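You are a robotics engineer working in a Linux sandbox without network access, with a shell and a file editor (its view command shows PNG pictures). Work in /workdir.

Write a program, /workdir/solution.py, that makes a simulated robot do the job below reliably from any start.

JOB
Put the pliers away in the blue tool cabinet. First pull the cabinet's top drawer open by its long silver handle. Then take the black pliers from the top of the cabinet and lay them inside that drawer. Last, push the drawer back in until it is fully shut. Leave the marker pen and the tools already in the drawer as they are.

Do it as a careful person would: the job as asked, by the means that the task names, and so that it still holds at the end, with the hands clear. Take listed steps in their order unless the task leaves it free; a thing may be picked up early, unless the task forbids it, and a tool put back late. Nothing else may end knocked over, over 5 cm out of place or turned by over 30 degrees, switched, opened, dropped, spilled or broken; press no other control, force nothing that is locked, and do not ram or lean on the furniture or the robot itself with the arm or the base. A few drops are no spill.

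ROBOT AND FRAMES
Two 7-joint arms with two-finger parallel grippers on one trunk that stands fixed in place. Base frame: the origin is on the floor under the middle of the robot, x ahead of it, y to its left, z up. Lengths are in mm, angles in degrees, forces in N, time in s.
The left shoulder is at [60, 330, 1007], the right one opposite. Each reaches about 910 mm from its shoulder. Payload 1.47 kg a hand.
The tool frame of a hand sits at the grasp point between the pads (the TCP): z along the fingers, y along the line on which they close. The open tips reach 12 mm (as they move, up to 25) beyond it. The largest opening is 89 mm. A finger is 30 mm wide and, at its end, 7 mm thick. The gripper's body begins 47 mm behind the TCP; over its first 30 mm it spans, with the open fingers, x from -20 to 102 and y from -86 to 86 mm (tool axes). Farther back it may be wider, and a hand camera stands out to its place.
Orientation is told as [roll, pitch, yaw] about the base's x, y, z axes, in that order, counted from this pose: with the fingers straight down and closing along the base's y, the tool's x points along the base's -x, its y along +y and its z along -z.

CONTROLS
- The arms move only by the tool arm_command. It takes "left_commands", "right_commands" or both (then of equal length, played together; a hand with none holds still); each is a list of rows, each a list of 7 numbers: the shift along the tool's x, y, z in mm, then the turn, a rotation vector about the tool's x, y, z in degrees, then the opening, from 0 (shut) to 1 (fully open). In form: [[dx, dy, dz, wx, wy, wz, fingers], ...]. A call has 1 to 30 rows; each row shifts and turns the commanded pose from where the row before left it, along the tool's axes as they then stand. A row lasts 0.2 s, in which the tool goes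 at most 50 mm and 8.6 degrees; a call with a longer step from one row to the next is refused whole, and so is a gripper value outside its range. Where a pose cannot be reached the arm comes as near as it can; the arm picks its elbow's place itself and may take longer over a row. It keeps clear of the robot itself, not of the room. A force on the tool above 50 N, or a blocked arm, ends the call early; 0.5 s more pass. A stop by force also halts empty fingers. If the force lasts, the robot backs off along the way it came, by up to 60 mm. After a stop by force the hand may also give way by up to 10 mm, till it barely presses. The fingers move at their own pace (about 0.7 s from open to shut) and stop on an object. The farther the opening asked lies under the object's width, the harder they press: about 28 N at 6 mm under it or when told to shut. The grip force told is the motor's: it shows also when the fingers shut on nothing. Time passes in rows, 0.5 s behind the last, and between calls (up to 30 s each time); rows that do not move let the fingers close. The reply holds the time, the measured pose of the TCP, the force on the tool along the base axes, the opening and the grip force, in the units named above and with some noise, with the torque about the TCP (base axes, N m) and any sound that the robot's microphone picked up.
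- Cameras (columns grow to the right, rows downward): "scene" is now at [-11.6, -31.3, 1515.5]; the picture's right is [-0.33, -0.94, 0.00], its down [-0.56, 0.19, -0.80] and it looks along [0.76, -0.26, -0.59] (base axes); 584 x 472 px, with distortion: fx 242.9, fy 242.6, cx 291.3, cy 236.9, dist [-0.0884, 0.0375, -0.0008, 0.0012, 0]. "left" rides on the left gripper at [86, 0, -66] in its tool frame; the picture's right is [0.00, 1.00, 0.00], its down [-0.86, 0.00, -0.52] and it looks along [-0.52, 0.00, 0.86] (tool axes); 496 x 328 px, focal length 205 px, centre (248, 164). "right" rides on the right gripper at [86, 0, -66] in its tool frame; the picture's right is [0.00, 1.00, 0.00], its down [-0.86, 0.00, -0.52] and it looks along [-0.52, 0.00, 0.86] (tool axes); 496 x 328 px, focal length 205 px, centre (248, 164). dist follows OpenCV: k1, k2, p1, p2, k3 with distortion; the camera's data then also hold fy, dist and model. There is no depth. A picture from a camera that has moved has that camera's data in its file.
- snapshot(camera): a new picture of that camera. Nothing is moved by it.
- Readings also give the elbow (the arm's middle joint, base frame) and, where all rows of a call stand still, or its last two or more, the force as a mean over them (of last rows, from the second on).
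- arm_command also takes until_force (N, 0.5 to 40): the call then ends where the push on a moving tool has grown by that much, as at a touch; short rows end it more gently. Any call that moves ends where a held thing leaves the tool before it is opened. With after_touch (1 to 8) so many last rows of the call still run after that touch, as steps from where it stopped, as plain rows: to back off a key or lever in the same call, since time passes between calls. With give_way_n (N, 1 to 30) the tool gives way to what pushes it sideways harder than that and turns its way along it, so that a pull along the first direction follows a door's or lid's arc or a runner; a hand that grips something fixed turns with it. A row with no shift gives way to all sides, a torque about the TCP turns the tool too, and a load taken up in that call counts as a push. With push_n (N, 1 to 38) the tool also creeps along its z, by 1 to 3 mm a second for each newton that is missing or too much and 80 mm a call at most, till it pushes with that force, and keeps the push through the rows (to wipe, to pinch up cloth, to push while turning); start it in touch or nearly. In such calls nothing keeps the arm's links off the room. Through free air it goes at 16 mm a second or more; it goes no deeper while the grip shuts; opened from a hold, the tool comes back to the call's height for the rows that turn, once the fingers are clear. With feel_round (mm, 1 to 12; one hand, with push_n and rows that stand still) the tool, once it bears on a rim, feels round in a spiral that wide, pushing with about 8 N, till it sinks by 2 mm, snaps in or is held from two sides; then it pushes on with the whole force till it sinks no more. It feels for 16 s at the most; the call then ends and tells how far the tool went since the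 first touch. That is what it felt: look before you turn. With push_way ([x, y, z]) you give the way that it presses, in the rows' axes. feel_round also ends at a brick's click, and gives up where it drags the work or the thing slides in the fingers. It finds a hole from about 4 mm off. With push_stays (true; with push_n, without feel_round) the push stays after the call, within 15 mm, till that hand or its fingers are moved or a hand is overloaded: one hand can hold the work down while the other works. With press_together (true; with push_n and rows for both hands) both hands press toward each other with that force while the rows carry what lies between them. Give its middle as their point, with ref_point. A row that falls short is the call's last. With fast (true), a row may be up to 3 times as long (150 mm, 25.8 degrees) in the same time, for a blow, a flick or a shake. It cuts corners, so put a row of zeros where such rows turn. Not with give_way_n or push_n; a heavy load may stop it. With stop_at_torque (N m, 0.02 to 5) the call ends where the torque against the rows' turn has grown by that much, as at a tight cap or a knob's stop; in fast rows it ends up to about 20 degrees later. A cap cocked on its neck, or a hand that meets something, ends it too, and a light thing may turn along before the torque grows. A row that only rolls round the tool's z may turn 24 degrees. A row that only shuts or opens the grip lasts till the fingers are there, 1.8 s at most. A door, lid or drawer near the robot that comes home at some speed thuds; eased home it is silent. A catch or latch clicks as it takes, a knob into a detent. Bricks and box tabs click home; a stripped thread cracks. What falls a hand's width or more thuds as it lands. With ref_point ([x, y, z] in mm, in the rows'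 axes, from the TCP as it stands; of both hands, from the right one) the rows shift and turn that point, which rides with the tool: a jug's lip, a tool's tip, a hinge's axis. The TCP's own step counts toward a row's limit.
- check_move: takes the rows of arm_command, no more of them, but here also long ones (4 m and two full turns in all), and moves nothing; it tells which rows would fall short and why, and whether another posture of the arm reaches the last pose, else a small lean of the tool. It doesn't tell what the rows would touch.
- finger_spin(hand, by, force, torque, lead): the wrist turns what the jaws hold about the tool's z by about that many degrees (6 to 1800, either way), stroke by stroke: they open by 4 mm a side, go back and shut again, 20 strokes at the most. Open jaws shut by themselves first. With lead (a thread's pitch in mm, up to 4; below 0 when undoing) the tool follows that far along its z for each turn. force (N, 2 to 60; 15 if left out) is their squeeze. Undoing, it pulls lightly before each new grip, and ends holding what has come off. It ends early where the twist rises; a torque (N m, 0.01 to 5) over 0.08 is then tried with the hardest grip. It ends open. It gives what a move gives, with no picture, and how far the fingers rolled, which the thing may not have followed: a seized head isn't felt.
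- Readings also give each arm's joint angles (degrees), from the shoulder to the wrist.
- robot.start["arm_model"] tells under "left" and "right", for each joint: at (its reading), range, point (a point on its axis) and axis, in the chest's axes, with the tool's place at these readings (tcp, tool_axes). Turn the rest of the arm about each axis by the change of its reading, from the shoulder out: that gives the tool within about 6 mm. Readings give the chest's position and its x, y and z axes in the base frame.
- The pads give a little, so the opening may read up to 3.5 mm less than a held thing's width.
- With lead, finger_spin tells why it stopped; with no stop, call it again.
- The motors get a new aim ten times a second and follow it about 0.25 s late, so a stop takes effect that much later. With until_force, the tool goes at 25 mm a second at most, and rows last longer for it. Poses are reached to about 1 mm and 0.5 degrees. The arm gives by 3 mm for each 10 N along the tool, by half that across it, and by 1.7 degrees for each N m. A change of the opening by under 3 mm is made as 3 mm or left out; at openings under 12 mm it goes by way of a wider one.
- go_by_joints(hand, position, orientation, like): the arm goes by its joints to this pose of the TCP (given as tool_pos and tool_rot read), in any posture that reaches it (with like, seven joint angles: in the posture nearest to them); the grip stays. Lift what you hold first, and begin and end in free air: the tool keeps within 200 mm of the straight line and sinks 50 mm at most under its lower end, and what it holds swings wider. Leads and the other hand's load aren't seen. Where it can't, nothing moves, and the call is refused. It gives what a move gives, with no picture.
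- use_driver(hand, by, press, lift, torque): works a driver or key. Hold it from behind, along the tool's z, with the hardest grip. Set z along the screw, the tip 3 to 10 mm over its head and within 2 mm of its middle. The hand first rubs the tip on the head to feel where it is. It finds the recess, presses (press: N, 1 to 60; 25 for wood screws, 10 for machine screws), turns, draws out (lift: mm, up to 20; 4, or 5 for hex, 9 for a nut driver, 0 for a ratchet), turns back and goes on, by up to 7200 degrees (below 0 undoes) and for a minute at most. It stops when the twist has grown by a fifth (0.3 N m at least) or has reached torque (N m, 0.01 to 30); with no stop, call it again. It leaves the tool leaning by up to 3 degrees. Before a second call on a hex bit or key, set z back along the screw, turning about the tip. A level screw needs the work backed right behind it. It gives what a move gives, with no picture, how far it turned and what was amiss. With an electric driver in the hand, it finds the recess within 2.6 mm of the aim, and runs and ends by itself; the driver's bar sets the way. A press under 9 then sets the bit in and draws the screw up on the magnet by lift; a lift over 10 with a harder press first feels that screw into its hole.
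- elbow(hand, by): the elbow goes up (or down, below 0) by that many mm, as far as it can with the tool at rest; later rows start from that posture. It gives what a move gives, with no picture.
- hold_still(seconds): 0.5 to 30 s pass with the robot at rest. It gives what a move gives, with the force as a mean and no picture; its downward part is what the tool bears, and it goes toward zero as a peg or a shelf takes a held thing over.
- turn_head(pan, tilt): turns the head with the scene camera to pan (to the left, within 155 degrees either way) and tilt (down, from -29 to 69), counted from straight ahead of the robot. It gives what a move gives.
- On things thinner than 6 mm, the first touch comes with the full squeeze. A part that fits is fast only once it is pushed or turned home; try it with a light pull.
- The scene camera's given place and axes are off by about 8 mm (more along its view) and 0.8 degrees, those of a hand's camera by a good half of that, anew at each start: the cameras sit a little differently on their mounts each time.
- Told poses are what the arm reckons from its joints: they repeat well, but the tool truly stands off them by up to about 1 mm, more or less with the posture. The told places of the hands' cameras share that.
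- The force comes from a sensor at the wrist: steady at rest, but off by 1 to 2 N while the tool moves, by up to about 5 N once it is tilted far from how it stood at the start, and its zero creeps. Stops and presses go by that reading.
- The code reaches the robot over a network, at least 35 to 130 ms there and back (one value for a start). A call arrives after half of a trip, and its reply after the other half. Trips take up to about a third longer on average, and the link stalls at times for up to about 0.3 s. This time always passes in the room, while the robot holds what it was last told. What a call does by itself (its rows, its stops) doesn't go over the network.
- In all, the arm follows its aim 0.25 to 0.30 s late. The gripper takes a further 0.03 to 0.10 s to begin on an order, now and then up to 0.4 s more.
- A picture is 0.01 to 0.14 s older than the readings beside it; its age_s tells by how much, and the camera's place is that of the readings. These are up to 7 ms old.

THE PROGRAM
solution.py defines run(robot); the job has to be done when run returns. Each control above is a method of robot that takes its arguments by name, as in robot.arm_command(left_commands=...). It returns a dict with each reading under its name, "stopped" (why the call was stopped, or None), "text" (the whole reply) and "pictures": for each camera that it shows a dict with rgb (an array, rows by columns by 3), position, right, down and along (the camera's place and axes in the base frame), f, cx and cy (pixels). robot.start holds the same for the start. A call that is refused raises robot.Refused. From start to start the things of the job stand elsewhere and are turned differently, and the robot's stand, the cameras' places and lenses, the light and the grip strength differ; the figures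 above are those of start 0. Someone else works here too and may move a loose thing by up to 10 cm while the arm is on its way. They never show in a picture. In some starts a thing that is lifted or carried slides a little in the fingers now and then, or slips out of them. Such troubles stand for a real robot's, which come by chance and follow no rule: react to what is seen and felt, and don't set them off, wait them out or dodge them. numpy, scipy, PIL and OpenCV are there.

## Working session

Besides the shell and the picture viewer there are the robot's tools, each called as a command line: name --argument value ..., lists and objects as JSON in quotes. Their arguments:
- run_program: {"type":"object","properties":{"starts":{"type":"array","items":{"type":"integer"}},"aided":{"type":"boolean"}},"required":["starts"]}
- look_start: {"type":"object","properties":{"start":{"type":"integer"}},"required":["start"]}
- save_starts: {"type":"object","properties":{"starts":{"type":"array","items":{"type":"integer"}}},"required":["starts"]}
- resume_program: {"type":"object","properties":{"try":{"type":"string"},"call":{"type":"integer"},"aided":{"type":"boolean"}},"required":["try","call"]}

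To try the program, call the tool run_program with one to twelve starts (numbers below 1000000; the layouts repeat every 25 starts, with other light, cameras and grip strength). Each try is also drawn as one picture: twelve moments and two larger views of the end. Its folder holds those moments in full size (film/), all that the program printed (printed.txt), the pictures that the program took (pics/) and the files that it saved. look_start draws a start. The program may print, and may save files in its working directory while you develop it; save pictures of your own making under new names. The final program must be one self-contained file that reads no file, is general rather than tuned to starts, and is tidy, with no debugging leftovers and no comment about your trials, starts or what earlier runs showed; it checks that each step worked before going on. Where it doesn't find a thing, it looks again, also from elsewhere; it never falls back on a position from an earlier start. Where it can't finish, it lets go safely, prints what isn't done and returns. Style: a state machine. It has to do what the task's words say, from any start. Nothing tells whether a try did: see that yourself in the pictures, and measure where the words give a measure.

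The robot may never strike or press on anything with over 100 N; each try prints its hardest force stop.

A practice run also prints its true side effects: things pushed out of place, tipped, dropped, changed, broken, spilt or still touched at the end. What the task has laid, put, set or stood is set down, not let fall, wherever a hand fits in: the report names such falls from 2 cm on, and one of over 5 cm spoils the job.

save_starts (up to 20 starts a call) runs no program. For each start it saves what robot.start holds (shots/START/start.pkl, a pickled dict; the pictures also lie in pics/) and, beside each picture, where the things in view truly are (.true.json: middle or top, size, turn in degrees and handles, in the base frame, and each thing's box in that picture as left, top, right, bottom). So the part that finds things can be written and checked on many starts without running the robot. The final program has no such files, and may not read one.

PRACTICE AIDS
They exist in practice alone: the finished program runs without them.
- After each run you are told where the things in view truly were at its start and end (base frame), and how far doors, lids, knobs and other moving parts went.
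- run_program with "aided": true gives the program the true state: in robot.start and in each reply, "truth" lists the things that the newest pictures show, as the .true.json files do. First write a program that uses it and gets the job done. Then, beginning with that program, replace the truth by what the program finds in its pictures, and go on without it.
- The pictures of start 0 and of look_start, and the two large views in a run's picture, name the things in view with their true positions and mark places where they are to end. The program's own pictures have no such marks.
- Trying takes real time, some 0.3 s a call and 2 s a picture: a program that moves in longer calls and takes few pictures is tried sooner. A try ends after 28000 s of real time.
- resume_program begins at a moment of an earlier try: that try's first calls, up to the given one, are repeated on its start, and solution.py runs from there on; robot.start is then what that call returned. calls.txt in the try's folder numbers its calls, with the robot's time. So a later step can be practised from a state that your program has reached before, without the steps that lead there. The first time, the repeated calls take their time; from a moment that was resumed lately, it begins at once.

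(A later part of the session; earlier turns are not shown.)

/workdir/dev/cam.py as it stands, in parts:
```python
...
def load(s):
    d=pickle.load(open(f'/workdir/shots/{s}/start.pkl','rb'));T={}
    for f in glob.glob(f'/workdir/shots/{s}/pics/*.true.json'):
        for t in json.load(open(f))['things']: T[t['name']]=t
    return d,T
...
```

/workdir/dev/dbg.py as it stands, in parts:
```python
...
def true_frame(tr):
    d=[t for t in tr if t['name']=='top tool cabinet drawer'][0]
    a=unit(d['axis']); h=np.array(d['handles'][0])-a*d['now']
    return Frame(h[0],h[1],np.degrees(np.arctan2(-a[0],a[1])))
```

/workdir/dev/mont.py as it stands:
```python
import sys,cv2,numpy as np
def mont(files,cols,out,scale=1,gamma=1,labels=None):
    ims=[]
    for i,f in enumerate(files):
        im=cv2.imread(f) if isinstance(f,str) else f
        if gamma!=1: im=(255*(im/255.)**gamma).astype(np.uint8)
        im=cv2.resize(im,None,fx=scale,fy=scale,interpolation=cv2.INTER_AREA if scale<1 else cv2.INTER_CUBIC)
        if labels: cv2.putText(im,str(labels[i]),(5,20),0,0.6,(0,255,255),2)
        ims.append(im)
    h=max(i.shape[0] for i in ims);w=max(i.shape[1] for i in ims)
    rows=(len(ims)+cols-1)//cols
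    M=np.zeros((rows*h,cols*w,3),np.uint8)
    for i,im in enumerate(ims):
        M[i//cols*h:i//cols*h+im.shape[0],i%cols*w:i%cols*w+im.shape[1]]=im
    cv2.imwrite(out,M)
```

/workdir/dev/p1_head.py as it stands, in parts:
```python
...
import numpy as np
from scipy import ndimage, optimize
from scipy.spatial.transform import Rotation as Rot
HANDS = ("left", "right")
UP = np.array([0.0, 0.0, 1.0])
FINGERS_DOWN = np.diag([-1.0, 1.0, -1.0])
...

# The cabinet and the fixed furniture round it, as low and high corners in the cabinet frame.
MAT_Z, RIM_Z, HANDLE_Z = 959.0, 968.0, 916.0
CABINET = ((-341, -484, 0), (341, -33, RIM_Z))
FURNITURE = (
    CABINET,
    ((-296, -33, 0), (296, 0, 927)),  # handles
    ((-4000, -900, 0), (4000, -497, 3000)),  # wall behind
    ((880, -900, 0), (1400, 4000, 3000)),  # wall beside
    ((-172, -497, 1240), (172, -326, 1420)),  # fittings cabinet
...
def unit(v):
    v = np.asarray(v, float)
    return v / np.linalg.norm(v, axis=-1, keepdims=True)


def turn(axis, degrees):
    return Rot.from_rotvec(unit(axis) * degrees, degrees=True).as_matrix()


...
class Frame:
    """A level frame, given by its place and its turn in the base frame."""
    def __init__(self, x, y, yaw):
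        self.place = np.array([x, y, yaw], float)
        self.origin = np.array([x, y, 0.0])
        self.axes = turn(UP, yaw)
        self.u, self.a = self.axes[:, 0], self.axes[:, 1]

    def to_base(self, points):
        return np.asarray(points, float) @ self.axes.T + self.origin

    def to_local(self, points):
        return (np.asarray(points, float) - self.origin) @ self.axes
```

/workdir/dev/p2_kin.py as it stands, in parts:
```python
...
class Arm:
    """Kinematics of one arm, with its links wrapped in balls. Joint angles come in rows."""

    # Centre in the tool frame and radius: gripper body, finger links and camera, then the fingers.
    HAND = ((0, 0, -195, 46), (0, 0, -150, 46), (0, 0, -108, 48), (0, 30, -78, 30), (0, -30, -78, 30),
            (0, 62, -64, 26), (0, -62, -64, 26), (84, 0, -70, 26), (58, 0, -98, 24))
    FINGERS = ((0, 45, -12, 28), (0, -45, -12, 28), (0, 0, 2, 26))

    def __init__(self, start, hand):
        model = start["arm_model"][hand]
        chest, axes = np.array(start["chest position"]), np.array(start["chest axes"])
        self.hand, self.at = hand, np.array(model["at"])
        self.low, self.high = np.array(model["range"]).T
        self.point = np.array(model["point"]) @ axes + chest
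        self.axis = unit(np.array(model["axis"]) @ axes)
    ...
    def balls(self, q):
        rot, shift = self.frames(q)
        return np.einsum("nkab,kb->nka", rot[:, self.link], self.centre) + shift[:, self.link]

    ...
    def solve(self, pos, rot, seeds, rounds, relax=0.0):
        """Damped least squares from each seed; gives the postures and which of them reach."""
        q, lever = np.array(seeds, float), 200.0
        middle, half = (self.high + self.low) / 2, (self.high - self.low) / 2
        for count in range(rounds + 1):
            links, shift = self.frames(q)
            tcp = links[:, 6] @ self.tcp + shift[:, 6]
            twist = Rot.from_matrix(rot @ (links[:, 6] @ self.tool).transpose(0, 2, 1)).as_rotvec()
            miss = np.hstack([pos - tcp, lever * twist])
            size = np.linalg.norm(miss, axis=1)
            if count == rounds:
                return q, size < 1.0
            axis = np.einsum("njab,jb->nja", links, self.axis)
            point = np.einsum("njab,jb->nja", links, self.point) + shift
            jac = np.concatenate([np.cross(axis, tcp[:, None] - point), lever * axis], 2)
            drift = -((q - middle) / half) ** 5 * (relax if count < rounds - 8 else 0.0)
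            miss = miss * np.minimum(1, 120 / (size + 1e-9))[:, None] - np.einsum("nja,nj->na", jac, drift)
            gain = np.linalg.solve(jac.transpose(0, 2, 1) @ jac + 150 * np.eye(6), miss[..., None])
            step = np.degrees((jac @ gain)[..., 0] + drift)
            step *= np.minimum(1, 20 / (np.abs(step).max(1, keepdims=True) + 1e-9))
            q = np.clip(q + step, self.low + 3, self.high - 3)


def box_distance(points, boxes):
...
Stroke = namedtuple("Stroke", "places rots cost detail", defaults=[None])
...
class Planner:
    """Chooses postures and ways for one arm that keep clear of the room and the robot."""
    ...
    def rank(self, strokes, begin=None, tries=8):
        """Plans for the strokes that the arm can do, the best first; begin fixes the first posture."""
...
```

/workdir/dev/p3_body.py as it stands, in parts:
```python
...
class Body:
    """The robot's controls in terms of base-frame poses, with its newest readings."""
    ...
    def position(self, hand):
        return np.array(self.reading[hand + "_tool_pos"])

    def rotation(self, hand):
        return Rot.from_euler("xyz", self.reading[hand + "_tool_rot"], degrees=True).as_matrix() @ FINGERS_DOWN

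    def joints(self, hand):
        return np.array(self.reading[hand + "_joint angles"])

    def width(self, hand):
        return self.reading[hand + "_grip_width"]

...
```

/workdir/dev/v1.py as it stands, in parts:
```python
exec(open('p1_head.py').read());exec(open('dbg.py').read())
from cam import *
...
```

View /workdir/dev/m1.png

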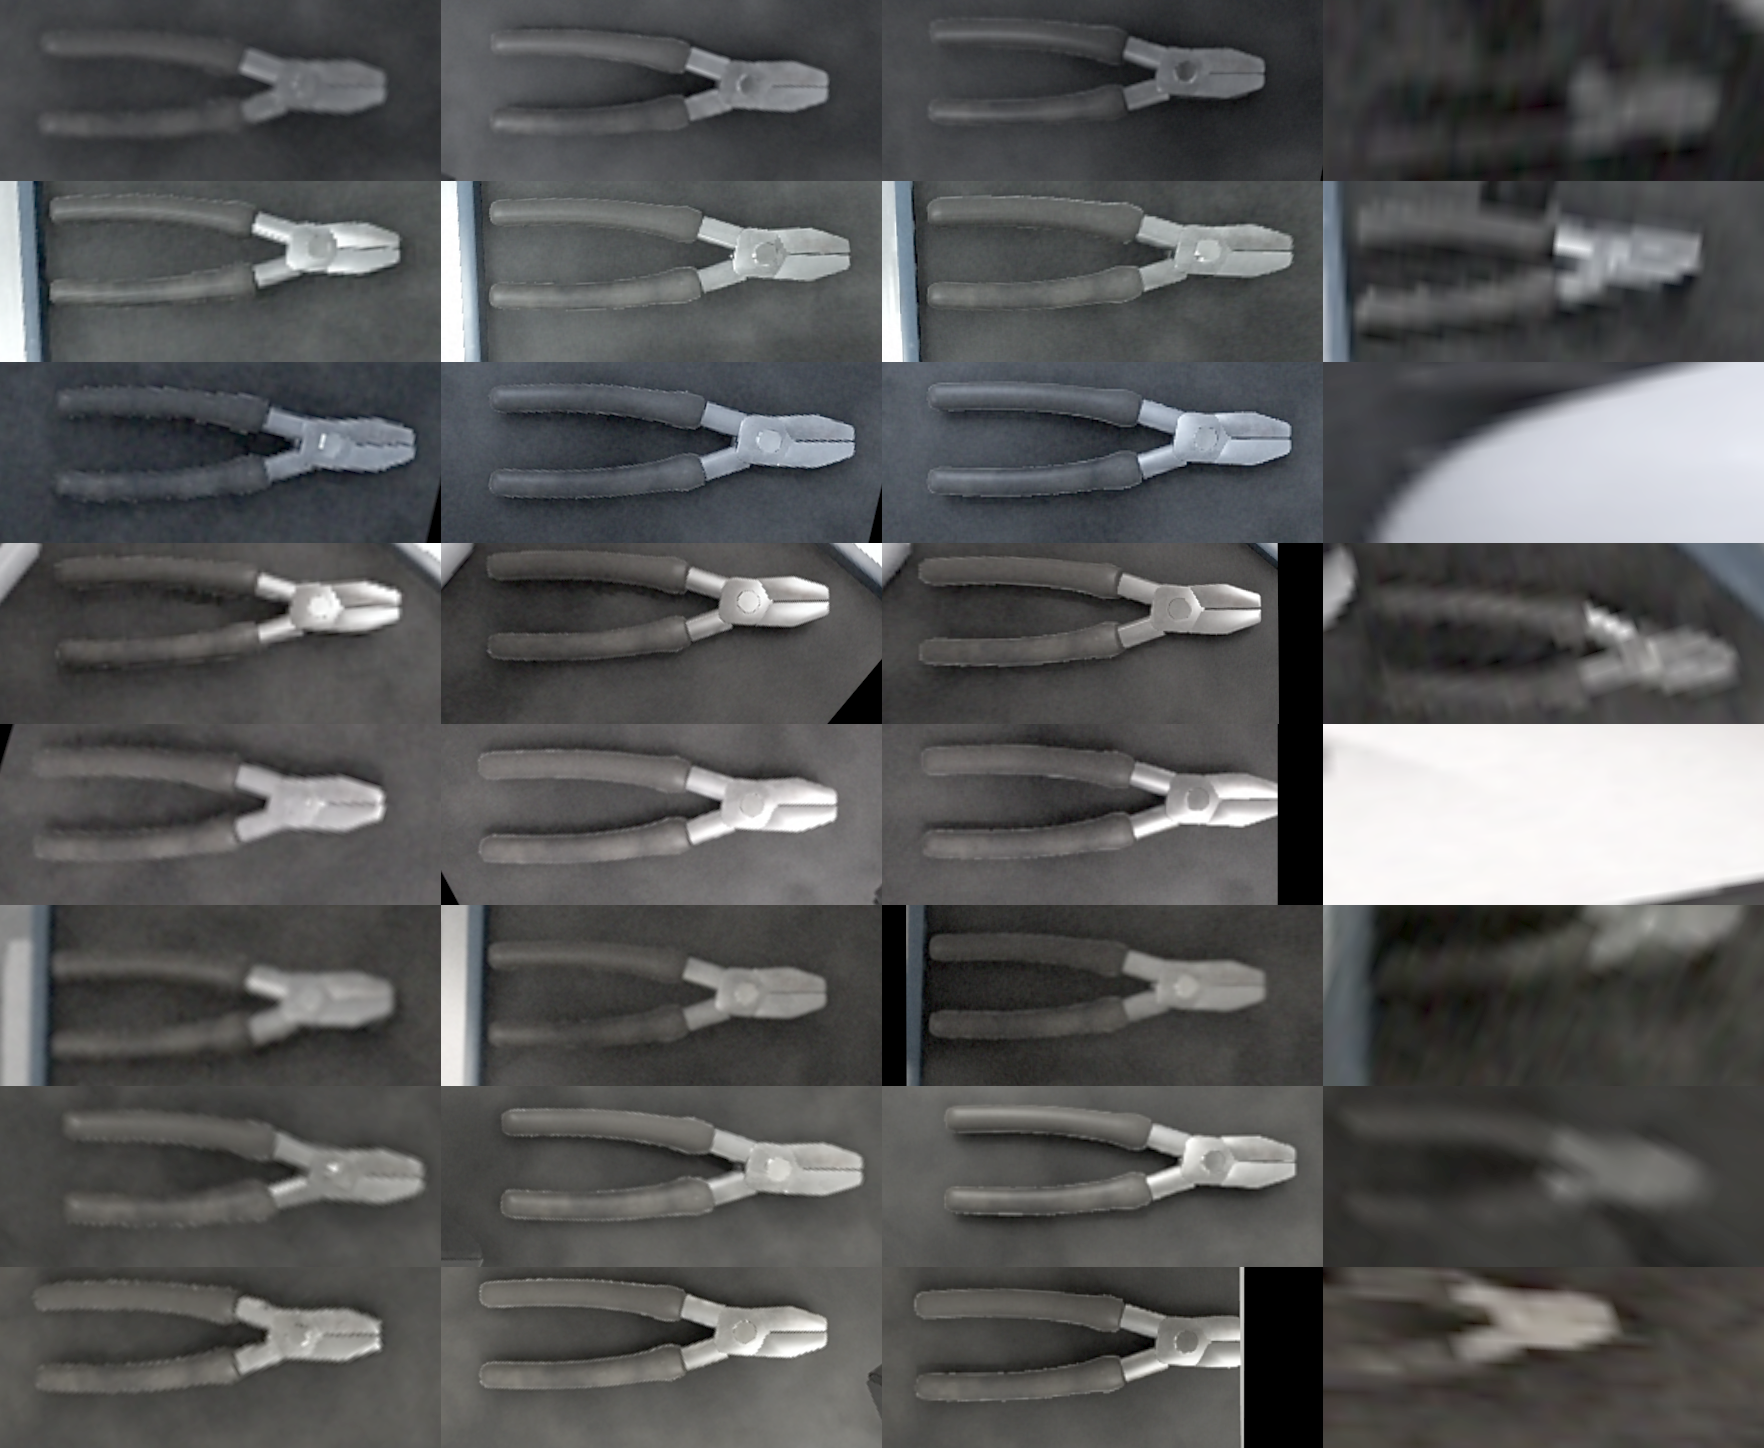

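```bash
cd /workdir/dev; cat > p4_vis.py <<'E'
# ------------------------------------------------------------------ seeing


def tip_reach(opening):
    """How far the finger tips stand beyond the TCP: they swing on 55 mm links."""
    return np.sqrt(55.0 ** 2 - (opening / 2 - 9.0) ** 2) - 30.0


class View:
    """A picture with its camera, and a mask of the pixels that the robot does not hide."""

    def __init__(self, body, camera, picture):
        self.camera, self.position = camera, np.array(picture["position"], float)
        self.axes = np.array([picture["right"], picture["down"], picture["along"]], float)
        self.focal = np.array([picture["f"], picture.get("fy", picture["f"])])
        self.centre = np.array([picture["cx"], picture["cy"]])
        self.dist = np.array(picture.get("dist", np.zeros(5)), float)
        self.rgb = np.asarray(picture["rgb"], np.float32)
        self.clear = np.ones(self.rgb.shape[:2], np.uint8)
        for hand in HANDS:
            if hand == camera:
                self.hide_fingers(body.position(hand), body.rotation(hand), body.width(hand))
            else:
                self.hide_arm(body.arms[hand], body.joints(hand))

    def project(self, points):
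        """Pixels of base-frame points; those behind the camera fall outside the picture."""
        local = (points - self.position) @ self.axes.T
        x, y = np.clip(np.moveaxis(local[..., :2], -1, 0) / np.maximum(local[..., 2], 1), -4, 4)
        k1, k2, p1, p2, k3 = self.dist
        r = np.minimum(x * x + y * y, 4)
        gain = 1 + r * (k1 + r * (k2 + r * k3))
        bent = np.stack([x * gain + 2 * p1 * x * y + p2 * (r + 2 * x * x),
                         y * gain + 2 * p2 * x * y + p1 * (r + 2 * y * y)], -1)
        return np.where(local[..., 2:] > 1, bent * self.focal + self.centre, -1000).astype(np.float32)

    def hide(self, corners):
        corners = corners[(corners - self.position) @ self.axes[2] > 5]
        if len(corners) > 2:
            cv2.fillConvexPoly(self.clear, cv2.convexHull(self.project(corners).astype(np.int32)), 0)

    def hide_arm(self, arm, q):
        shell = 1.1 * unit([d for d in product((-1, 0, 1), repeat=3) if any(d)])
        for centre, radius in zip(arm.balls(q)[0], arm.radius):
            self.hide(centre + radius * shell)

    def hide_fingers(self, pos, rot, opening):
        for side, (thick, front) in product((-1, 1), ((15, tip_reach(opening) + 4), (36, -22))):
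            across = side * (opening / 2 - 5), side * (opening / 2 + thick)
            self.hide(np.array(list(product((-21, 21), across, (-75, front)))) @ rot.T + pos)

    def sample(self, points):
        """The colours at a grid of base-frame points, and which of them are in sight."""
        pixels = self.project(points)
        colour = cv2.remap(self.rgb, pixels, None, cv2.INTER_LINEAR, borderMode=cv2.BORDER_REPLICATE)
        return colour, cv2.remap(self.clear, pixels, None, cv2.INTER_NEAREST) > 0


def level_grid(low, high, z, cell):
    x, y = np.meshgrid(np.arange(low[0], high[0] + cell / 2, cell), np.arange(low[1], high[1] + cell / 2, cell))
    return np.stack([x, y, np.full(x.shape, float(z))], -1)


def blueness(colour):
    return colour[..., 2] - colour[..., 0]


def guess_cabinet(views):
    """The pose at which a dark rectangle in a blue rim suits the pictures best."""
    cell = 8.0
    grid = level_grid((-200, -1400), (1600, 1400), RIM_Z, cell)
    rise_x, rise_y, mat = np.zeros((3,) + grid.shape[:2], np.float32)
    for view in views:
        colour, seen = view.sample(grid)
        white = np.percentile(view.rgb.mean(-1), 90)
        blue = np.clip((blueness(colour) / (colour.mean(-1) + 0.15 * white) - 0.1) / 0.2, 0, 1)
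        dark = np.clip((0.45 - colour.mean(-1) / white) / 0.15, 0, 1) * (1 - blue)
        weight = ndimage.maximum_filter(dark, 5) * ndimage.minimum_filter(seen, 3)
        for rise, axis in ((rise_x, 1), (rise_y, 0)):
            rise += weight * blue * (np.roll(dark, 2, axis) - np.roll(dark, -2, axis))
        mat += seen * (dark - 0.7)
    half, middle = (MAT.high - MAT.low) / 2, (MAT.high + MAT.low) / 2
    patch = level_grid((-432, -432), (432, 432), 0, cell)
    guesses = []
    for yaw in range(0, 180, 2):
        axes = turn(UP, yaw)
        local = (patch @ axes)[..., :2]
        out = np.abs(local) - half
        normal = (np.sign(local) * np.exp(-((out - 4) / 14) ** 2) * (out[..., ::-1] < 0)) @ axes[:2, :2].T
        score = sum(cv2.filter2D(image, -1, kernel, borderType=cv2.BORDER_CONSTANT) for image, kernel in (
            (rise_x, normal[..., 0]), (rise_y, normal[..., 1]), (mat, 0.1 * (out.max(-1) < 0))))
        best = np.unravel_index(score.argmax(), score.shape)
        guesses.append((score[best], yaw, grid[best]))
    _, yaw, centre = max(guesses, key=lambda guess: guess[0])
    frames = [Frame(*(centre[:2] - turn(UP, y)[:2, :2] @ middle), y) for y in (yaw, yaw - 180)]
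    # The cabinet backs on to a wall, so the robot stands on the drawers' side of its middle.
    return max(frames, key=lambda frame: frame.to_local(np.zeros(3))[1])


def rim_line(view, cabinet, axis, side):
    """Where one side of the mat meets the rim: its shift, its turn and the length seen, or None."""
    across = np.arange(-30.0, 31.0)
    along = np.arange(MAT.low[1 - axis] + 25, MAT.high[1 - axis] - 25, 2.0)
    along = along[:len(along) // 10 * 10]
    points = np.full((len(along), len(across), 3), RIM_Z)
    points[..., axis] = (MAT.high if side > 0 else MAT.low)[axis] + side * across
    points[..., 1 - axis] = along[:, None]
    colour, seen = view.sample(cabinet.to_base(points))
    colour, seen = colour.reshape(-1, 10, len(across), 3).mean(1), seen.reshape(len(along) // 10, -1).all(1)
    rise = ndimage.gaussian_filter1d(blueness(colour), 2.0, axis=1, order=1)
    good = seen & (rise.max(1) > 1.0) & (np.abs(across[rise.argmax(1)]) < 27)
    at = along.reshape(-1, 10).mean(1)[good] - along.mean()
    shift = side * across[rise.argmax(1)][good]
    if len(at) < 6:
        return None
    slope, offset = stats.siegelslopes(shift, at)
    near = np.abs(shift - slope * at - offset) < 2.5
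    if near.sum() < 6:
        return None
    slope, offset = np.polyfit(at[near], shift[near], 1)
    return offset, np.degrees(slope) * (1 if axis else -1), at[near].std() * np.sqrt(12)


def robust_mean(values, weights, scale):
    mean = np.median(values)
    for _ in range(5):
        mean = np.average(values, weights=weights / (1 + ((values - mean) / scale) ** 2))
    return mean


def fit_cabinet(views, cabinet):
    """Refines the cabinet's pose on the rim's four sides; None unless three of them show."""
    middle = np.append((MAT.high + MAT.low) / 2, 0)
    for _ in range(3):
        lines = []
        for view, axis, side in product(views, (0, 1), (-1, 1)):
            line = rim_line(view, cabinet, axis, side)
            if line and abs(line[1]) < 5:
                eye = cabinet.to_local(view.position)
                slant = abs((MAT.high if side > 0 else MAT.low)[axis] - eye[axis]) / max(eye[2] - RIM_Z, 1)
                lines.append((axis, side, *line, (0.4 if view.camera == "scene" else 1.0) / (1 + slant ** 2)))
        if len({line[:2] for line in lines}) < 3:
            return None
        axis, _, offset, twist, length, trust = np.array(lines).T
        weight = trust * np.minimum(length, 400) ** 2
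        shift = [robust_mean(offset[axis == k], weight[axis == k], 8.0) for k in (0, 1)]
        yaw = cabinet.yaw + robust_mean(twist, weight, 0.8)
        cabinet = Frame(*(cabinet.to_base(middle + (*shift, 0)) - turn(UP, yaw) @ middle)[:2], yaw)
    return cabinet


def pliers_parts(points):
    """Signed distances of points in the pliers' frame (x toward the jaws) from their steel and their grips."""
    x, y = points[..., 0], np.abs(points[..., 1])
    grips = np.maximum(np.abs(y - np.interp(x, (-87, -40, -10, 14), (20.5, 20, 18, 14.5))) - 6.8, np.abs(x + 36.5) - 50.5)
    neck = np.maximum(np.abs(y - np.interp(x, (14, 34), (13.5, 7))) - 5.2, np.abs(x - 24) - 10)
    head = np.maximum(y - np.interp(x, (31, 52, 66, 87), (11, 11.5, 13, 6)), np.abs(x - 59) - 28)
    return np.minimum(neck, head), grips


def pliers_look(points):
    """The log brightness of pliers on a dark ground, and where it counts."""
    steel, grips = pliers_parts(points)
    outline = np.minimum(steel, grips)
    between = np.exp(-((points[..., 0] - 10) / 40) ** 2 - (points[..., 1] / 12) ** 2)
    look = -0.3 * np.exp(-np.maximum(outline, 0) / 10) - 0.3 * between
    for part, level in ((grips, 0.15), (steel, 0.8)):
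        cover = np.clip(0.5 - part / 3, 0, 1)
        look = look * (1 - cover) + level * cover
    return look.astype(np.float32), (outline < 12).astype(np.float32)


class Ground:
    """A picture of a level tray (the cabinet's top or the drawer's floor) as seen from straight above."""

    CELL = 2.0

    def __init__(self, view, cabinet, tray, boxes):
        self.view, self.cabinet, self.tray = view, cabinet, tray
        self.grid = level_grid(tray.low, tray.high, tray.z + PLIERS_MIDDLE, self.CELL)
        self.colour, self.seen = view.sample(cabinet.to_base(self.grid))
        self.seen &= ~hidden(self.grid, cabinet.to_local(view.position), boxes)
        self.shade = np.log(self.colour.max(-1) + 8)
        if self.seen.any():
            self.shade -= self.bare_shade()

    def bare_shade(self):
        """The brightness of the tray itself, which changes only slowly."""
        nearest = ndimage.distance_transform_edt(~self.seen, return_distances=False, return_indices=True)
        rough = ndimage.median_filter(self.shade[tuple(nearest)][::4, ::4], 15)
        return cv2.resize(ndimage.gaussian_filter(rough, 1.5), self.shade.shape[::-1])

    def things(self, pliers=None):
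        """Places (u, a) that bright or coloured things cover, leaving out specks and the given pliers."""
        bright = self.seen & (self.shade > 0.45)
        if pliers is not None:
            bright &= np.minimum(*pliers_parts(pliers.to_local(self.grid))) > 7
        labels, count = ndimage.label(ndimage.binary_closing(bright, iterations=2))
        for label, box in enumerate(ndimage.find_objects(labels), 1):
            if max(labels[box].shape) * self.CELL < 22 or min(labels[box].shape) * self.CELL < 8:
                labels[labels == label] = 0
        return self.grid[labels > 0][:, :2]

    def find_pliers(self):
        """The likeness (up to 1) and the pose, in the cabinet frame, of what looks most like the pliers."""
        seen = self.seen.astype(np.float32)
        shade = np.clip(self.shade, -0.7, 0.8).astype(np.float32) * seen
        small = [cv2.GaussianBlur(image, (3, 3), 0)[::2, ::2] for image in (seen, shade)]
        patch = level_grid((-104, -104), (104, 104), 0, 2 * self.CELL)
        guesses = []
        for yaw in range(0, 360, 6):
            look, counts = pliers_look(patch @ turn(UP, yaw))
            score = likeness(lambda image, kernel: cv2.filter2D(image, -1, kernel, borderType=cv2.BORDER_CONSTANT),
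                             *small, look, counts)
            best = np.unravel_index(score.argmax(), score.shape)
            guesses.append((score[best], *self.grid[::2, ::2][best][:2], yaw))
        shape = level_grid((-100, -40), (100, 40), 0, self.CELL)
        look, counts = pliers_look(shape)

        def misfit(pose):
            cells = ((Frame(*pose).to_base(shape)[..., :2] - self.tray.low) / self.CELL).T[::-1]
            images = [ndimage.map_coordinates(image, cells, order=1).T for image in (seen, shade)]
            return -likeness(lambda image, kernel: (image * kernel).sum(), *images, look, counts)

        fits = [optimize.minimize(misfit, guess[1:], method="Nelder-Mead", options=dict(
            initial_simplex=guess[1:] + 3 * np.eye(4, 3, -1), xatol=0.1, fatol=1e-3)) for guess in sorted(guesses)[-6:]]
        fit = min(fits, key=lambda f: f.fun)
        return -fit.fun, Frame(*fit.x)


def likeness(total, seen, shade, look, counts):
    """Correlation of a picture with a pattern over what is seen of it; total sums an image under a kernel."""
    area = np.maximum(total(seen, counts), 1)
    shade_sum, look_sum = total(shade, counts), total(seen, counts * look)
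    both = total(shade, counts * look) - shade_sum * look_sum / area
    spread = np.maximum(total(shade * shade, counts) - shade_sum ** 2 / area, 0) + 0.005 * counts.sum()
    whole = (counts * look ** 2).sum() - (counts * look).sum() ** 2 / counts.sum()
    return both / np.sqrt(spread * whole)


def hidden(points, eye, boxes):
    """Which points have a box between them and the eye."""
    toward = np.where(np.abs(eye - points) < 1e-6, 1e-6, eye - points)
    blocked = np.zeros(points.shape[:-1], bool)
    for box in boxes:
        ends = np.array([(corner - points) / toward for corner in np.array(box)])
        blocked |= np.maximum(ends.min(0).max(-1), 0) < np.minimum(ends.max(0).min(-1), 1)
    return blocked


E
python3 - <<'E'
s=open('p1_head.py').read()
s=s.replace("ndimage, optimize","ndimage, optimize, stats")
s=s.replace('''MAT_Z, RIM_Z, HANDLE_Z = 959.0, 968.0, 916.0
''','''RIM_Z, HANDLE_Z = 968.0, 916.0
MAT = Tray(np.array([-332.0, -477.0]), np.array([332.0, -43.0]), 959.0)
''').replace('''# The cabinet and the fixed''','''PLIERS_MIDDLE = 10.0  # height of their outline above what they lie on

# A level surface with walls round it: its low and high corner (u, a) and its height.
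Tray = namedtuple("Tray", "low high z")

# The cabinet and the fixed''')
s=s.replace('''        self.place = np.array([x, y, yaw], float)
        self.origin = np.array([x, y, 0.0])
''','''        self.origin, self.yaw = np.array([x, y, 0.0]), yaw
''')
open('p1_head.py','w').write(s)
E
cat > lib.py <<'E'
for f in ('p1_head','p2_kin','p3_body','p4_vis','p5_task','dbg'):
    import os
    if os.path.exists(f'/workdir/dev/{f}.py'): exec(compile(open(f'/workdir/dev/{f}.py').read(),f'/workdir/dev/{f}.py','exec'))
from cam import load
from mont import mont
import pickle,glob,time
class Fake:
    Refused=KeyError
    def __init__(s,d): s.start=d
def true_pliers(t,cab):
    F=Frame(*t['centre'][:2],t['yaw']);c=cab.to_local(F.to_base((0,7,0)));return Frame(c[0],c[1],t['yaw']-cab.yaw)
wrap=lambda x:(x+180)%360-180
E
cat > t1.py <<'E'
from lib import *
E=[]
for s in sorted(int(x.split('/')[-1]) for x in glob.glob('../shots/*')):
    d,T=load(s);b=Body(Fake(d));tc=true_frame(T.values());t=time.time()
    V=[View(b,c,p) for c,p in d['pictures'].items()]
    g=guess_cabinet(V);f=fit_cabinet(V,g)
    e=lambda f:None if f is None else np.round([*tc.to_local(f.origin)[:2],wrap(f.yaw-tc.yaw)],1)
    if f is None or np.abs(e(f)*[1,1,12]).max()>6 or np.abs(e(g)).max()>16: print(s,e(g),e(f),round(time.time()-t,1))
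    if f: E.append(e(f))
print(len(E),np.mean(E,0),np.std(E,0),np.abs(E).max(0))
E
cat > t2.py <<'E'
from lib import *
for f in sorted(glob.glob('../runs/005*/log.pkl')):
    L=pickle.load(open(f,'rb'));b=Body(Fake(L[0][2]));cab=true_frame(L[0][2]['truth']);tp=true_pliers([t for l in L for t in l[2]['truth'] if t['name']=='pliers'][-1],cab)
    out=f[8:19]
    for n,k,o in L:
        if n=='snapshot':
            t=time.time();G=Ground(View(b,k['camera'],o['pictures'][k['camera']]),cab,MAT,FURNITURE);sc,p=G.find_pliers()
            G.seen&=np.minimum(*pliers_parts(tp.to_local(G.grid)))>25;s2,_=G.find_pliers()
            out+=' | %.2f %s (%.2f)'%(sc,np.round([*tp.to_local(p.origin)[:2],wrap(p.yaw-tp.yaw)]).astype(int),s2)
        else: b.reading=o
    print(out,round(time.time()-t,1))
E
python3 t1.py; python3 t2.py
```

```text
6 [-6.   6.8  1. ] None 1.3
8 [-14.  -2.   0.] [-18.8  -1.2  -0.1] 1.3
18 [11.6 -5.9 -1. ] [ 9.  -5.6 -0.8] 1.3
23 [-8.1  6.1  1. ] [-6.4  2.6  0.6] 1.3
25 [2. 0. 0.] [ 7.2 -3.4 -0.2] 1.3
31 [ 3.1 -4.5 -1. ] None 1.3
32 [-36.   8.   0.] None 1.3
33 [-4.9  5.8 -2. ] [-23.3   2.   -0.3] 1.3
34 [4. 4. 0.] [ 2.2  7.  -0. ] 1.3
35 [-52.   0.   0.] None 1.3
36 [12. -8.  0.] [ 9.  -0.1 -0.1] 1.3
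38 [-4.  0.  0.] [-6.8  1.4  0. ] 1.3
39 [-13.1  11.8   2. ] [ 6.4  0.8 -0.2] 1.3
36 [-0.34166667 -0.83333333 -0.11666667] [6.43593967 3.0654889  0.28235124] [23.3  7.   0.8]
005_start0/ | 0.89 [-4 -5  0] (0.65) | 0.87 [-2 -4  0] (0.53) | 0.87 [-4  2  0] (0.43) | 0.64 [-117 -279   24] (0.64) 1.2
005_start11 | 0.86 [3 4 0] (0.55) | 0.86 [6 2 0] (0.34) | 0.85 [7 3 0] (0.35) | 0.71 [-9 -2  2] (0.64) 1.2
005_start14 | 0.88 [ 9 -2 -1] (0.55) | 0.84 [ 9 -1 -1] (0.40) | 0.84 [6 1 0] (0.33) | 0.40 [-473    4  -80] (0.40) 1.1
005_start18 | 0.85 [5 6 0] (0.44) | 0.83 [-1  8  1] (0.52) | 0.83 [-5  5  0] (0.60) | 0.73 [  7 -16  -3] (0.62) 1.2
005_start4/ | 0.83 [-5 -2  1] (0.60) | 0.84 [ 0 -3  1] (0.37) | 0.83 [ 2 -1  1] (0.38) | 0.43 [321 417 -48] (0.43) 1.1
005_start5/ | 0.80 [  0 -10   1] (0.60) | 0.86 [-3 -6  1] (0.45) | 0.85 [-4 -2  0] (0.41) | 0.61 [10 31  1] (0.53) 1.2
005_start6/ | 0.85 [13 -4 -2] (0.44) | 0.86 [12 -1 -2] (0.38) | 0.83 [ 9  2 -1] (0.38) | 0.71 [-16  -2   1] (0.60) 1.2
005_start8/ | 0.89 [-6  3  1] (0.53) | 0.88 [-3  5  1] (0.41) | 0.75 [-4  0  1] (0.39) | 0.69 [-51  11   0] (0.58) 1.2
```

```bash
cd /workdir/dev; python3 - <<'E'
s=open('p2_kin.py').read()
s=s.replace('''            q = np.clip(q + step, self.low + 3, self.high - 3)
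''','''            q = np.clip(q + step, self.low + 3, self.high - 3)
            q[:, 3] = np.maximum(q[:, 3], self.LEAST_BEND)
''').replace('''    FINGERS = (''','''    LEAST_BEND = 30.0  # of the elbow joint, so that the arm is never quite stretched
    FINGERS = (''')
open('p2_kin.py','w').write(s)
E
cat > t3.py <<'E'
from lib import *
def tips(o): return np.array([(x,s*(o/2+t),tip_reach(o)) for x in(-15,15) for s in(-1,1) for t in(0,7)])
def strokes(cab,pl,alongs,rolls,skews,w):
    S=[]
    for along,roll,skew,flip,tilt in product(alongs,rolls,skews,(0,180),range(-30,66,8)):
        R=turn((1,0,0),roll)@turn(UP,flip+skew)@turn((0,1,0),tilt)@FINGERS_DOWN
        tip=R@(-15*np.clip(tilt/25,-1,1),0,tip_reach(w));p=np.array([along-tip[0],-tip[1],959+1.2-(tips(w)@R.T)[:,2].min()])
        p=cab.to_base(pl.to_base(p));R=cab.axes@pl.axes@R
        S.append(Stroke([p+35*UP-25*R[:,2],p,p+35*UP],R,abs(tilt)/30+abs(roll)/8+abs(skew)/10,(along,roll,skew,flip,tilt)))
    return S
rng=np.random.default_rng(1)
def test(s,shift):
    d,T=load(s);b=Body(Fake(d));cab=true_frame(T.values());pl=true_pliers(T['pliers'],cab)
    pl=Frame(*(pl.origin[:2]+shift),pl.yaw)
    ends=pl.to_base([(87,0,0),(-87,27,0),(-87,-27,0)])[:,:2]
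    if shift.any() and ((ends<MAT.low)|(ends>MAT.high)).any(): return
    out=[]
    for name,args in (('H0',((-45,-22),(0,),(0,),52)),('head0',((48,),(0,),(0,),23)),('H6',((-45,-22),(-6,6),(0,),52)),('Hskew',((-45,-22),(0,),(-20,20),52)),('head16',((48,),(-16,-8,8,16),(0,),23)),('headskew',((48,),(-10,0,10),(-40,-20,20,40),23)),('any',((48,-45),(0,),(-90,-60,60),23))):
        S=strokes(cab,pl,*args);R=[]
        for h,o in (HANDS,HANDS[::-1]):
            if np.linalg.norm(cab.to_base(pl.origin)[:2]-b.arms[h].point[0][:2])>1000: continue
            R+=Planner(b.arms[h],b.joints(h),b.arms[o],np.array([0,-60 if o=='right' else -60,0,120,0,100,0]),cab,FURNITURE).rank(S)[:1]
        R.sort(key=lambda p:p.cost)
        out.append((name,)+((round(float(R[0].cost),1),R[0].hand[0],R[0].stroke.detail) if R else ()))
        if name=='H0' and R and R[0].cost<5: return True
    print(s,shift.round(),pl.origin[:2].round(),round(pl.yaw),[o for o in out if len(o)>1])
for s in range(25): test(s,np.zeros(2))
print()
n=0
for s in range(25):
    for k in range(4):
        n+=bool(test(s,turn(UP,rng.uniform(0,360))[:2,0]*rng.uniform(50,100)))
print(n)
E
time python3 t3.py
```

```text
0 [0. 0.] [ -25. -346.] -115 [('Hskew', 6.7, 'r', (-22, 0, 20, 180, 50)), ('head16', 5.5, 'r', (48, 16, 0, 180, 42)), ('headskew', 5.2, 'r', (48, 0, 20, 180, 42)), ('any', 8.6, 'r', (-45, 0, 60, 180, 26))]
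11 [0. 0.] [ 107. -133.] -93 [('Hskew', 7.2, 'r', (-45, 0, -20, 0, 58)), ('headskew', 7.7, 'r', (48, 0, 40, 180, 50)), ('any', 8.6, 'r', (-45, 0, -60, 0, 34))]
17 [0. 0.] [  -4. -338.] -170 [('H0', 5.5, 'r', (-22, 0, 0, 0, 58)), ('head0', 4.0, 'r', (48, 0, 0, 0, 50)), ('H6', 5.9, 'r', (-22, 6, 0, 0, 58)), ('Hskew', 6.5, 'r', (-45, 0, -20, 0, 58)), ('head16', 4.8, 'r', (48, 8, 0, 0, 50)), ('headskew', 5.7, 'r', (48, 0, -20, 0, 50)), ('any', 8.7, 'r', (48, 0, -60, 0, 42))]

0 [60. 77.] [  35. -269.] -115 [('Hskew', 8.5, 'r', (-45, 0, -20, 0, 58)), ('head16', 6.4, 'r', (48, 16, 0, 0, -14)), ('headskew', 6.9, 'r', (48, 10, 20, 180, 34)), ('any', 8.8, 'r', (48, 0, 60, 180, 34))]
0 [-27.  66.] [ -52. -280.] -115 [('H6', 2.4, 'r', (-45, 6, 0, 180, 2)), ('Hskew', 4.5, 'r', (-22, 0, 20, 180, 18)), ('head16', 3.5, 'r', (48, 8, 0, 180, 26)), ('headskew', 4.5, 'r', (48, 0, 20, 180, 26)), ('any', 8.0, 'r', (-45, 0, 60, 180, 10))]
4 [74. 19.] [ 241. -213.] 152 [('head0', 3.9, 'r', (48, 0, 0, 0, 50)), ('Hskew', 8.4, 'r', (-22, 0, 20, 0, 58)), ('head16', 4.7, 'r', (48, -8, 0, 0, 42)), ('headskew', 5.8, 'r', (48, 0, 20, 0, 42)), ('any', 11.2, 'r', (48, 0, 60, 0, 58))]
5 [ 40. -64.] [ 267. -194.] -89 [('any', 11.0, 'l', (-45, 0, 60, 180, 50))]
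11 [-21. -55.] [  86. -188.] -93 [('head16', 3.9, 'r', (48, 16, 0, 0, -6)), ('headskew', 6.7, 'r', (48, 10, 20, 180, 34)), ('any', 8.3, 'r', (48, 0, 60, 0, -22))]
13 [ 25. -62.] [ 134. -237.] 33 [('H0', 5.2, 'r', (-22, 0, 0, 180, 58)), ('head0', 5.2, 'r', (48, 0, 0, 180, 58)), ('H6', 6.1, 'r', (-22, -6, 0, 180, 58)), ('Hskew', 6.2, 'r', (-45, 0, -20, 180, 58)), ('head16', 6.0, 'r', (48, -8, 0, 180, 58)), ('headskew', 6.3, 'r', (48, 0, -20, 180, 58)), ('any', 9.3, 'r', (-45, 0, -60, 180, 26))]
15 [-10. -68.] [  77. -194.] 46 [('H0', 5.7, 'r', (-45, 0, 0, 180, 58)), ('head0', 5.6, 'r', (48, 0, 0, 180, 58)), ('H6', 3.4, 'r', (-22, -6, 0, 180, 10)), ('Hskew', 6.2, 'r', (-22, 0, -20, 0, -14)), ('head16', 4.1, 'r', (48, -8, 0, 180, 26)), ('headskew', 5.2, 'r', (48, 0, -20, 180, 26)), ('any', 8.7, 'r', (-45, 0, -60, 180, 10))]
16 [ 22. -85.] [  69. -310.] -164 [('H0', 5.9, 'r', (-22, 0, 0, 0, 58)), ('head0', 6.5, 'r', (48, 0, 0, 0, 58)), ('H6', 6.4, 'r', (-45, 6, 0, 0, 58)), ('Hskew', 6.9, 'r', (-45, 0, -20, 0, 58)), ('head16', 6.7, 'r', (48, 8, 0, 0, 58)), ('headskew', 7.0, 'r', (48, 0, -20, 0, 58)), ('any', 9.1, 'r', (-45, 0, -60, 0, 34))]
17 [-79. -55.] [ -82. -393.] -170 [('H0', 5.6, 'r', (-45, 0, 0, 0, 50)), ('H6', 5.8, 'r', (-22, 6, 0, 0, 50)), ('Hskew', 5.5, 'r', (-22, 0, -20, 0, 50)), ('head16', 4.8, 'r', (48, 8, 0, 180, -30)), ('headskew', 5.8, 'r', (48, 10, -20, 0, 34)), ('any', 8.9, 'r', (48, 0, -60, 0, 42))]
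17 [-28. -70.] [ -32. -408.] -170 [('Hskew', 7.2, 'r', (-45, 0, -20, 0, 58)), ('head16', 7.7, 'r', (48, 16, 0, 0, 42)), ('headskew', 7.3, 'r', (48, 0, -40, 0, 50)), ('any', 9.2, 'r', (48, 0, 60, 180, 50))]
17 [66. 35.] [  62. -303.] -170 [('H0', 6.1, 'r', (-45, 0, 0, 0, 58)), ('head0', 4.9, 'r', (48, 0, 0, 0, 58)), ('H6', 6.7, 'r', (-45, 6, 0, 0, 58)), ('Hskew', 6.3, 'r', (-22, 0, -20, 0, 58)), ('head16', 5.9, 'r', (48, 16, 0, 180, 2)), ('headskew', 6.3, 'r', (48, 0, -20, 0, 50)), ('any', 8.5, 'r', (48, 0, -60, 0, 34))]
17 [13. 55.] [   9. -283.] -170 [('H0', 5.8, 'r', (-22, 0, 0, 0, 58)), ('head0', 4.4, 'r', (48, 0, 0, 0, 58)), ('H6', 6.2, 'r', (-45, 6, 0, 0, 58)), ('Hskew', 5.2, 'r', (-45, 0, -20, 0, 50)), ('head16', 3.7, 'r', (48, 16, 0, 0, 2)), ('headskew', 5.1, 'r', (48, 10, 20, 180, 10)), ('any', 8.1, 'r', (48, 0, -60, 0, 26))]
24 [71. 12.] [ 111. -260.] -82 [('Hskew', 5.7, 'r', (-22, 0, 20, 180, 42)), ('head16', 5.3, 'r', (48, 16, 0, 180, 34)), ('headskew', 5.6, 'r', (48, 0, 20, 180, 42)), ('any', 8.9, 'r', (-45, 0, 60, 180, 26))]
24 [43. 44.] [  82. -228.] -82 [('Hskew', 5.2, 'r', (-45, 0, 20, 180, 34)), ('head16', 4.5, 'r', (48, 16, 0, 0, -22)), ('headskew', 5.3, 'r', (48, 0, 20, 180, 34)), ('any', 8.7, 'r', (-45, 0, 60, 0, -22))]
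71
real	0m56.414s
user	0m55.888s
sys	0m0.580s
```

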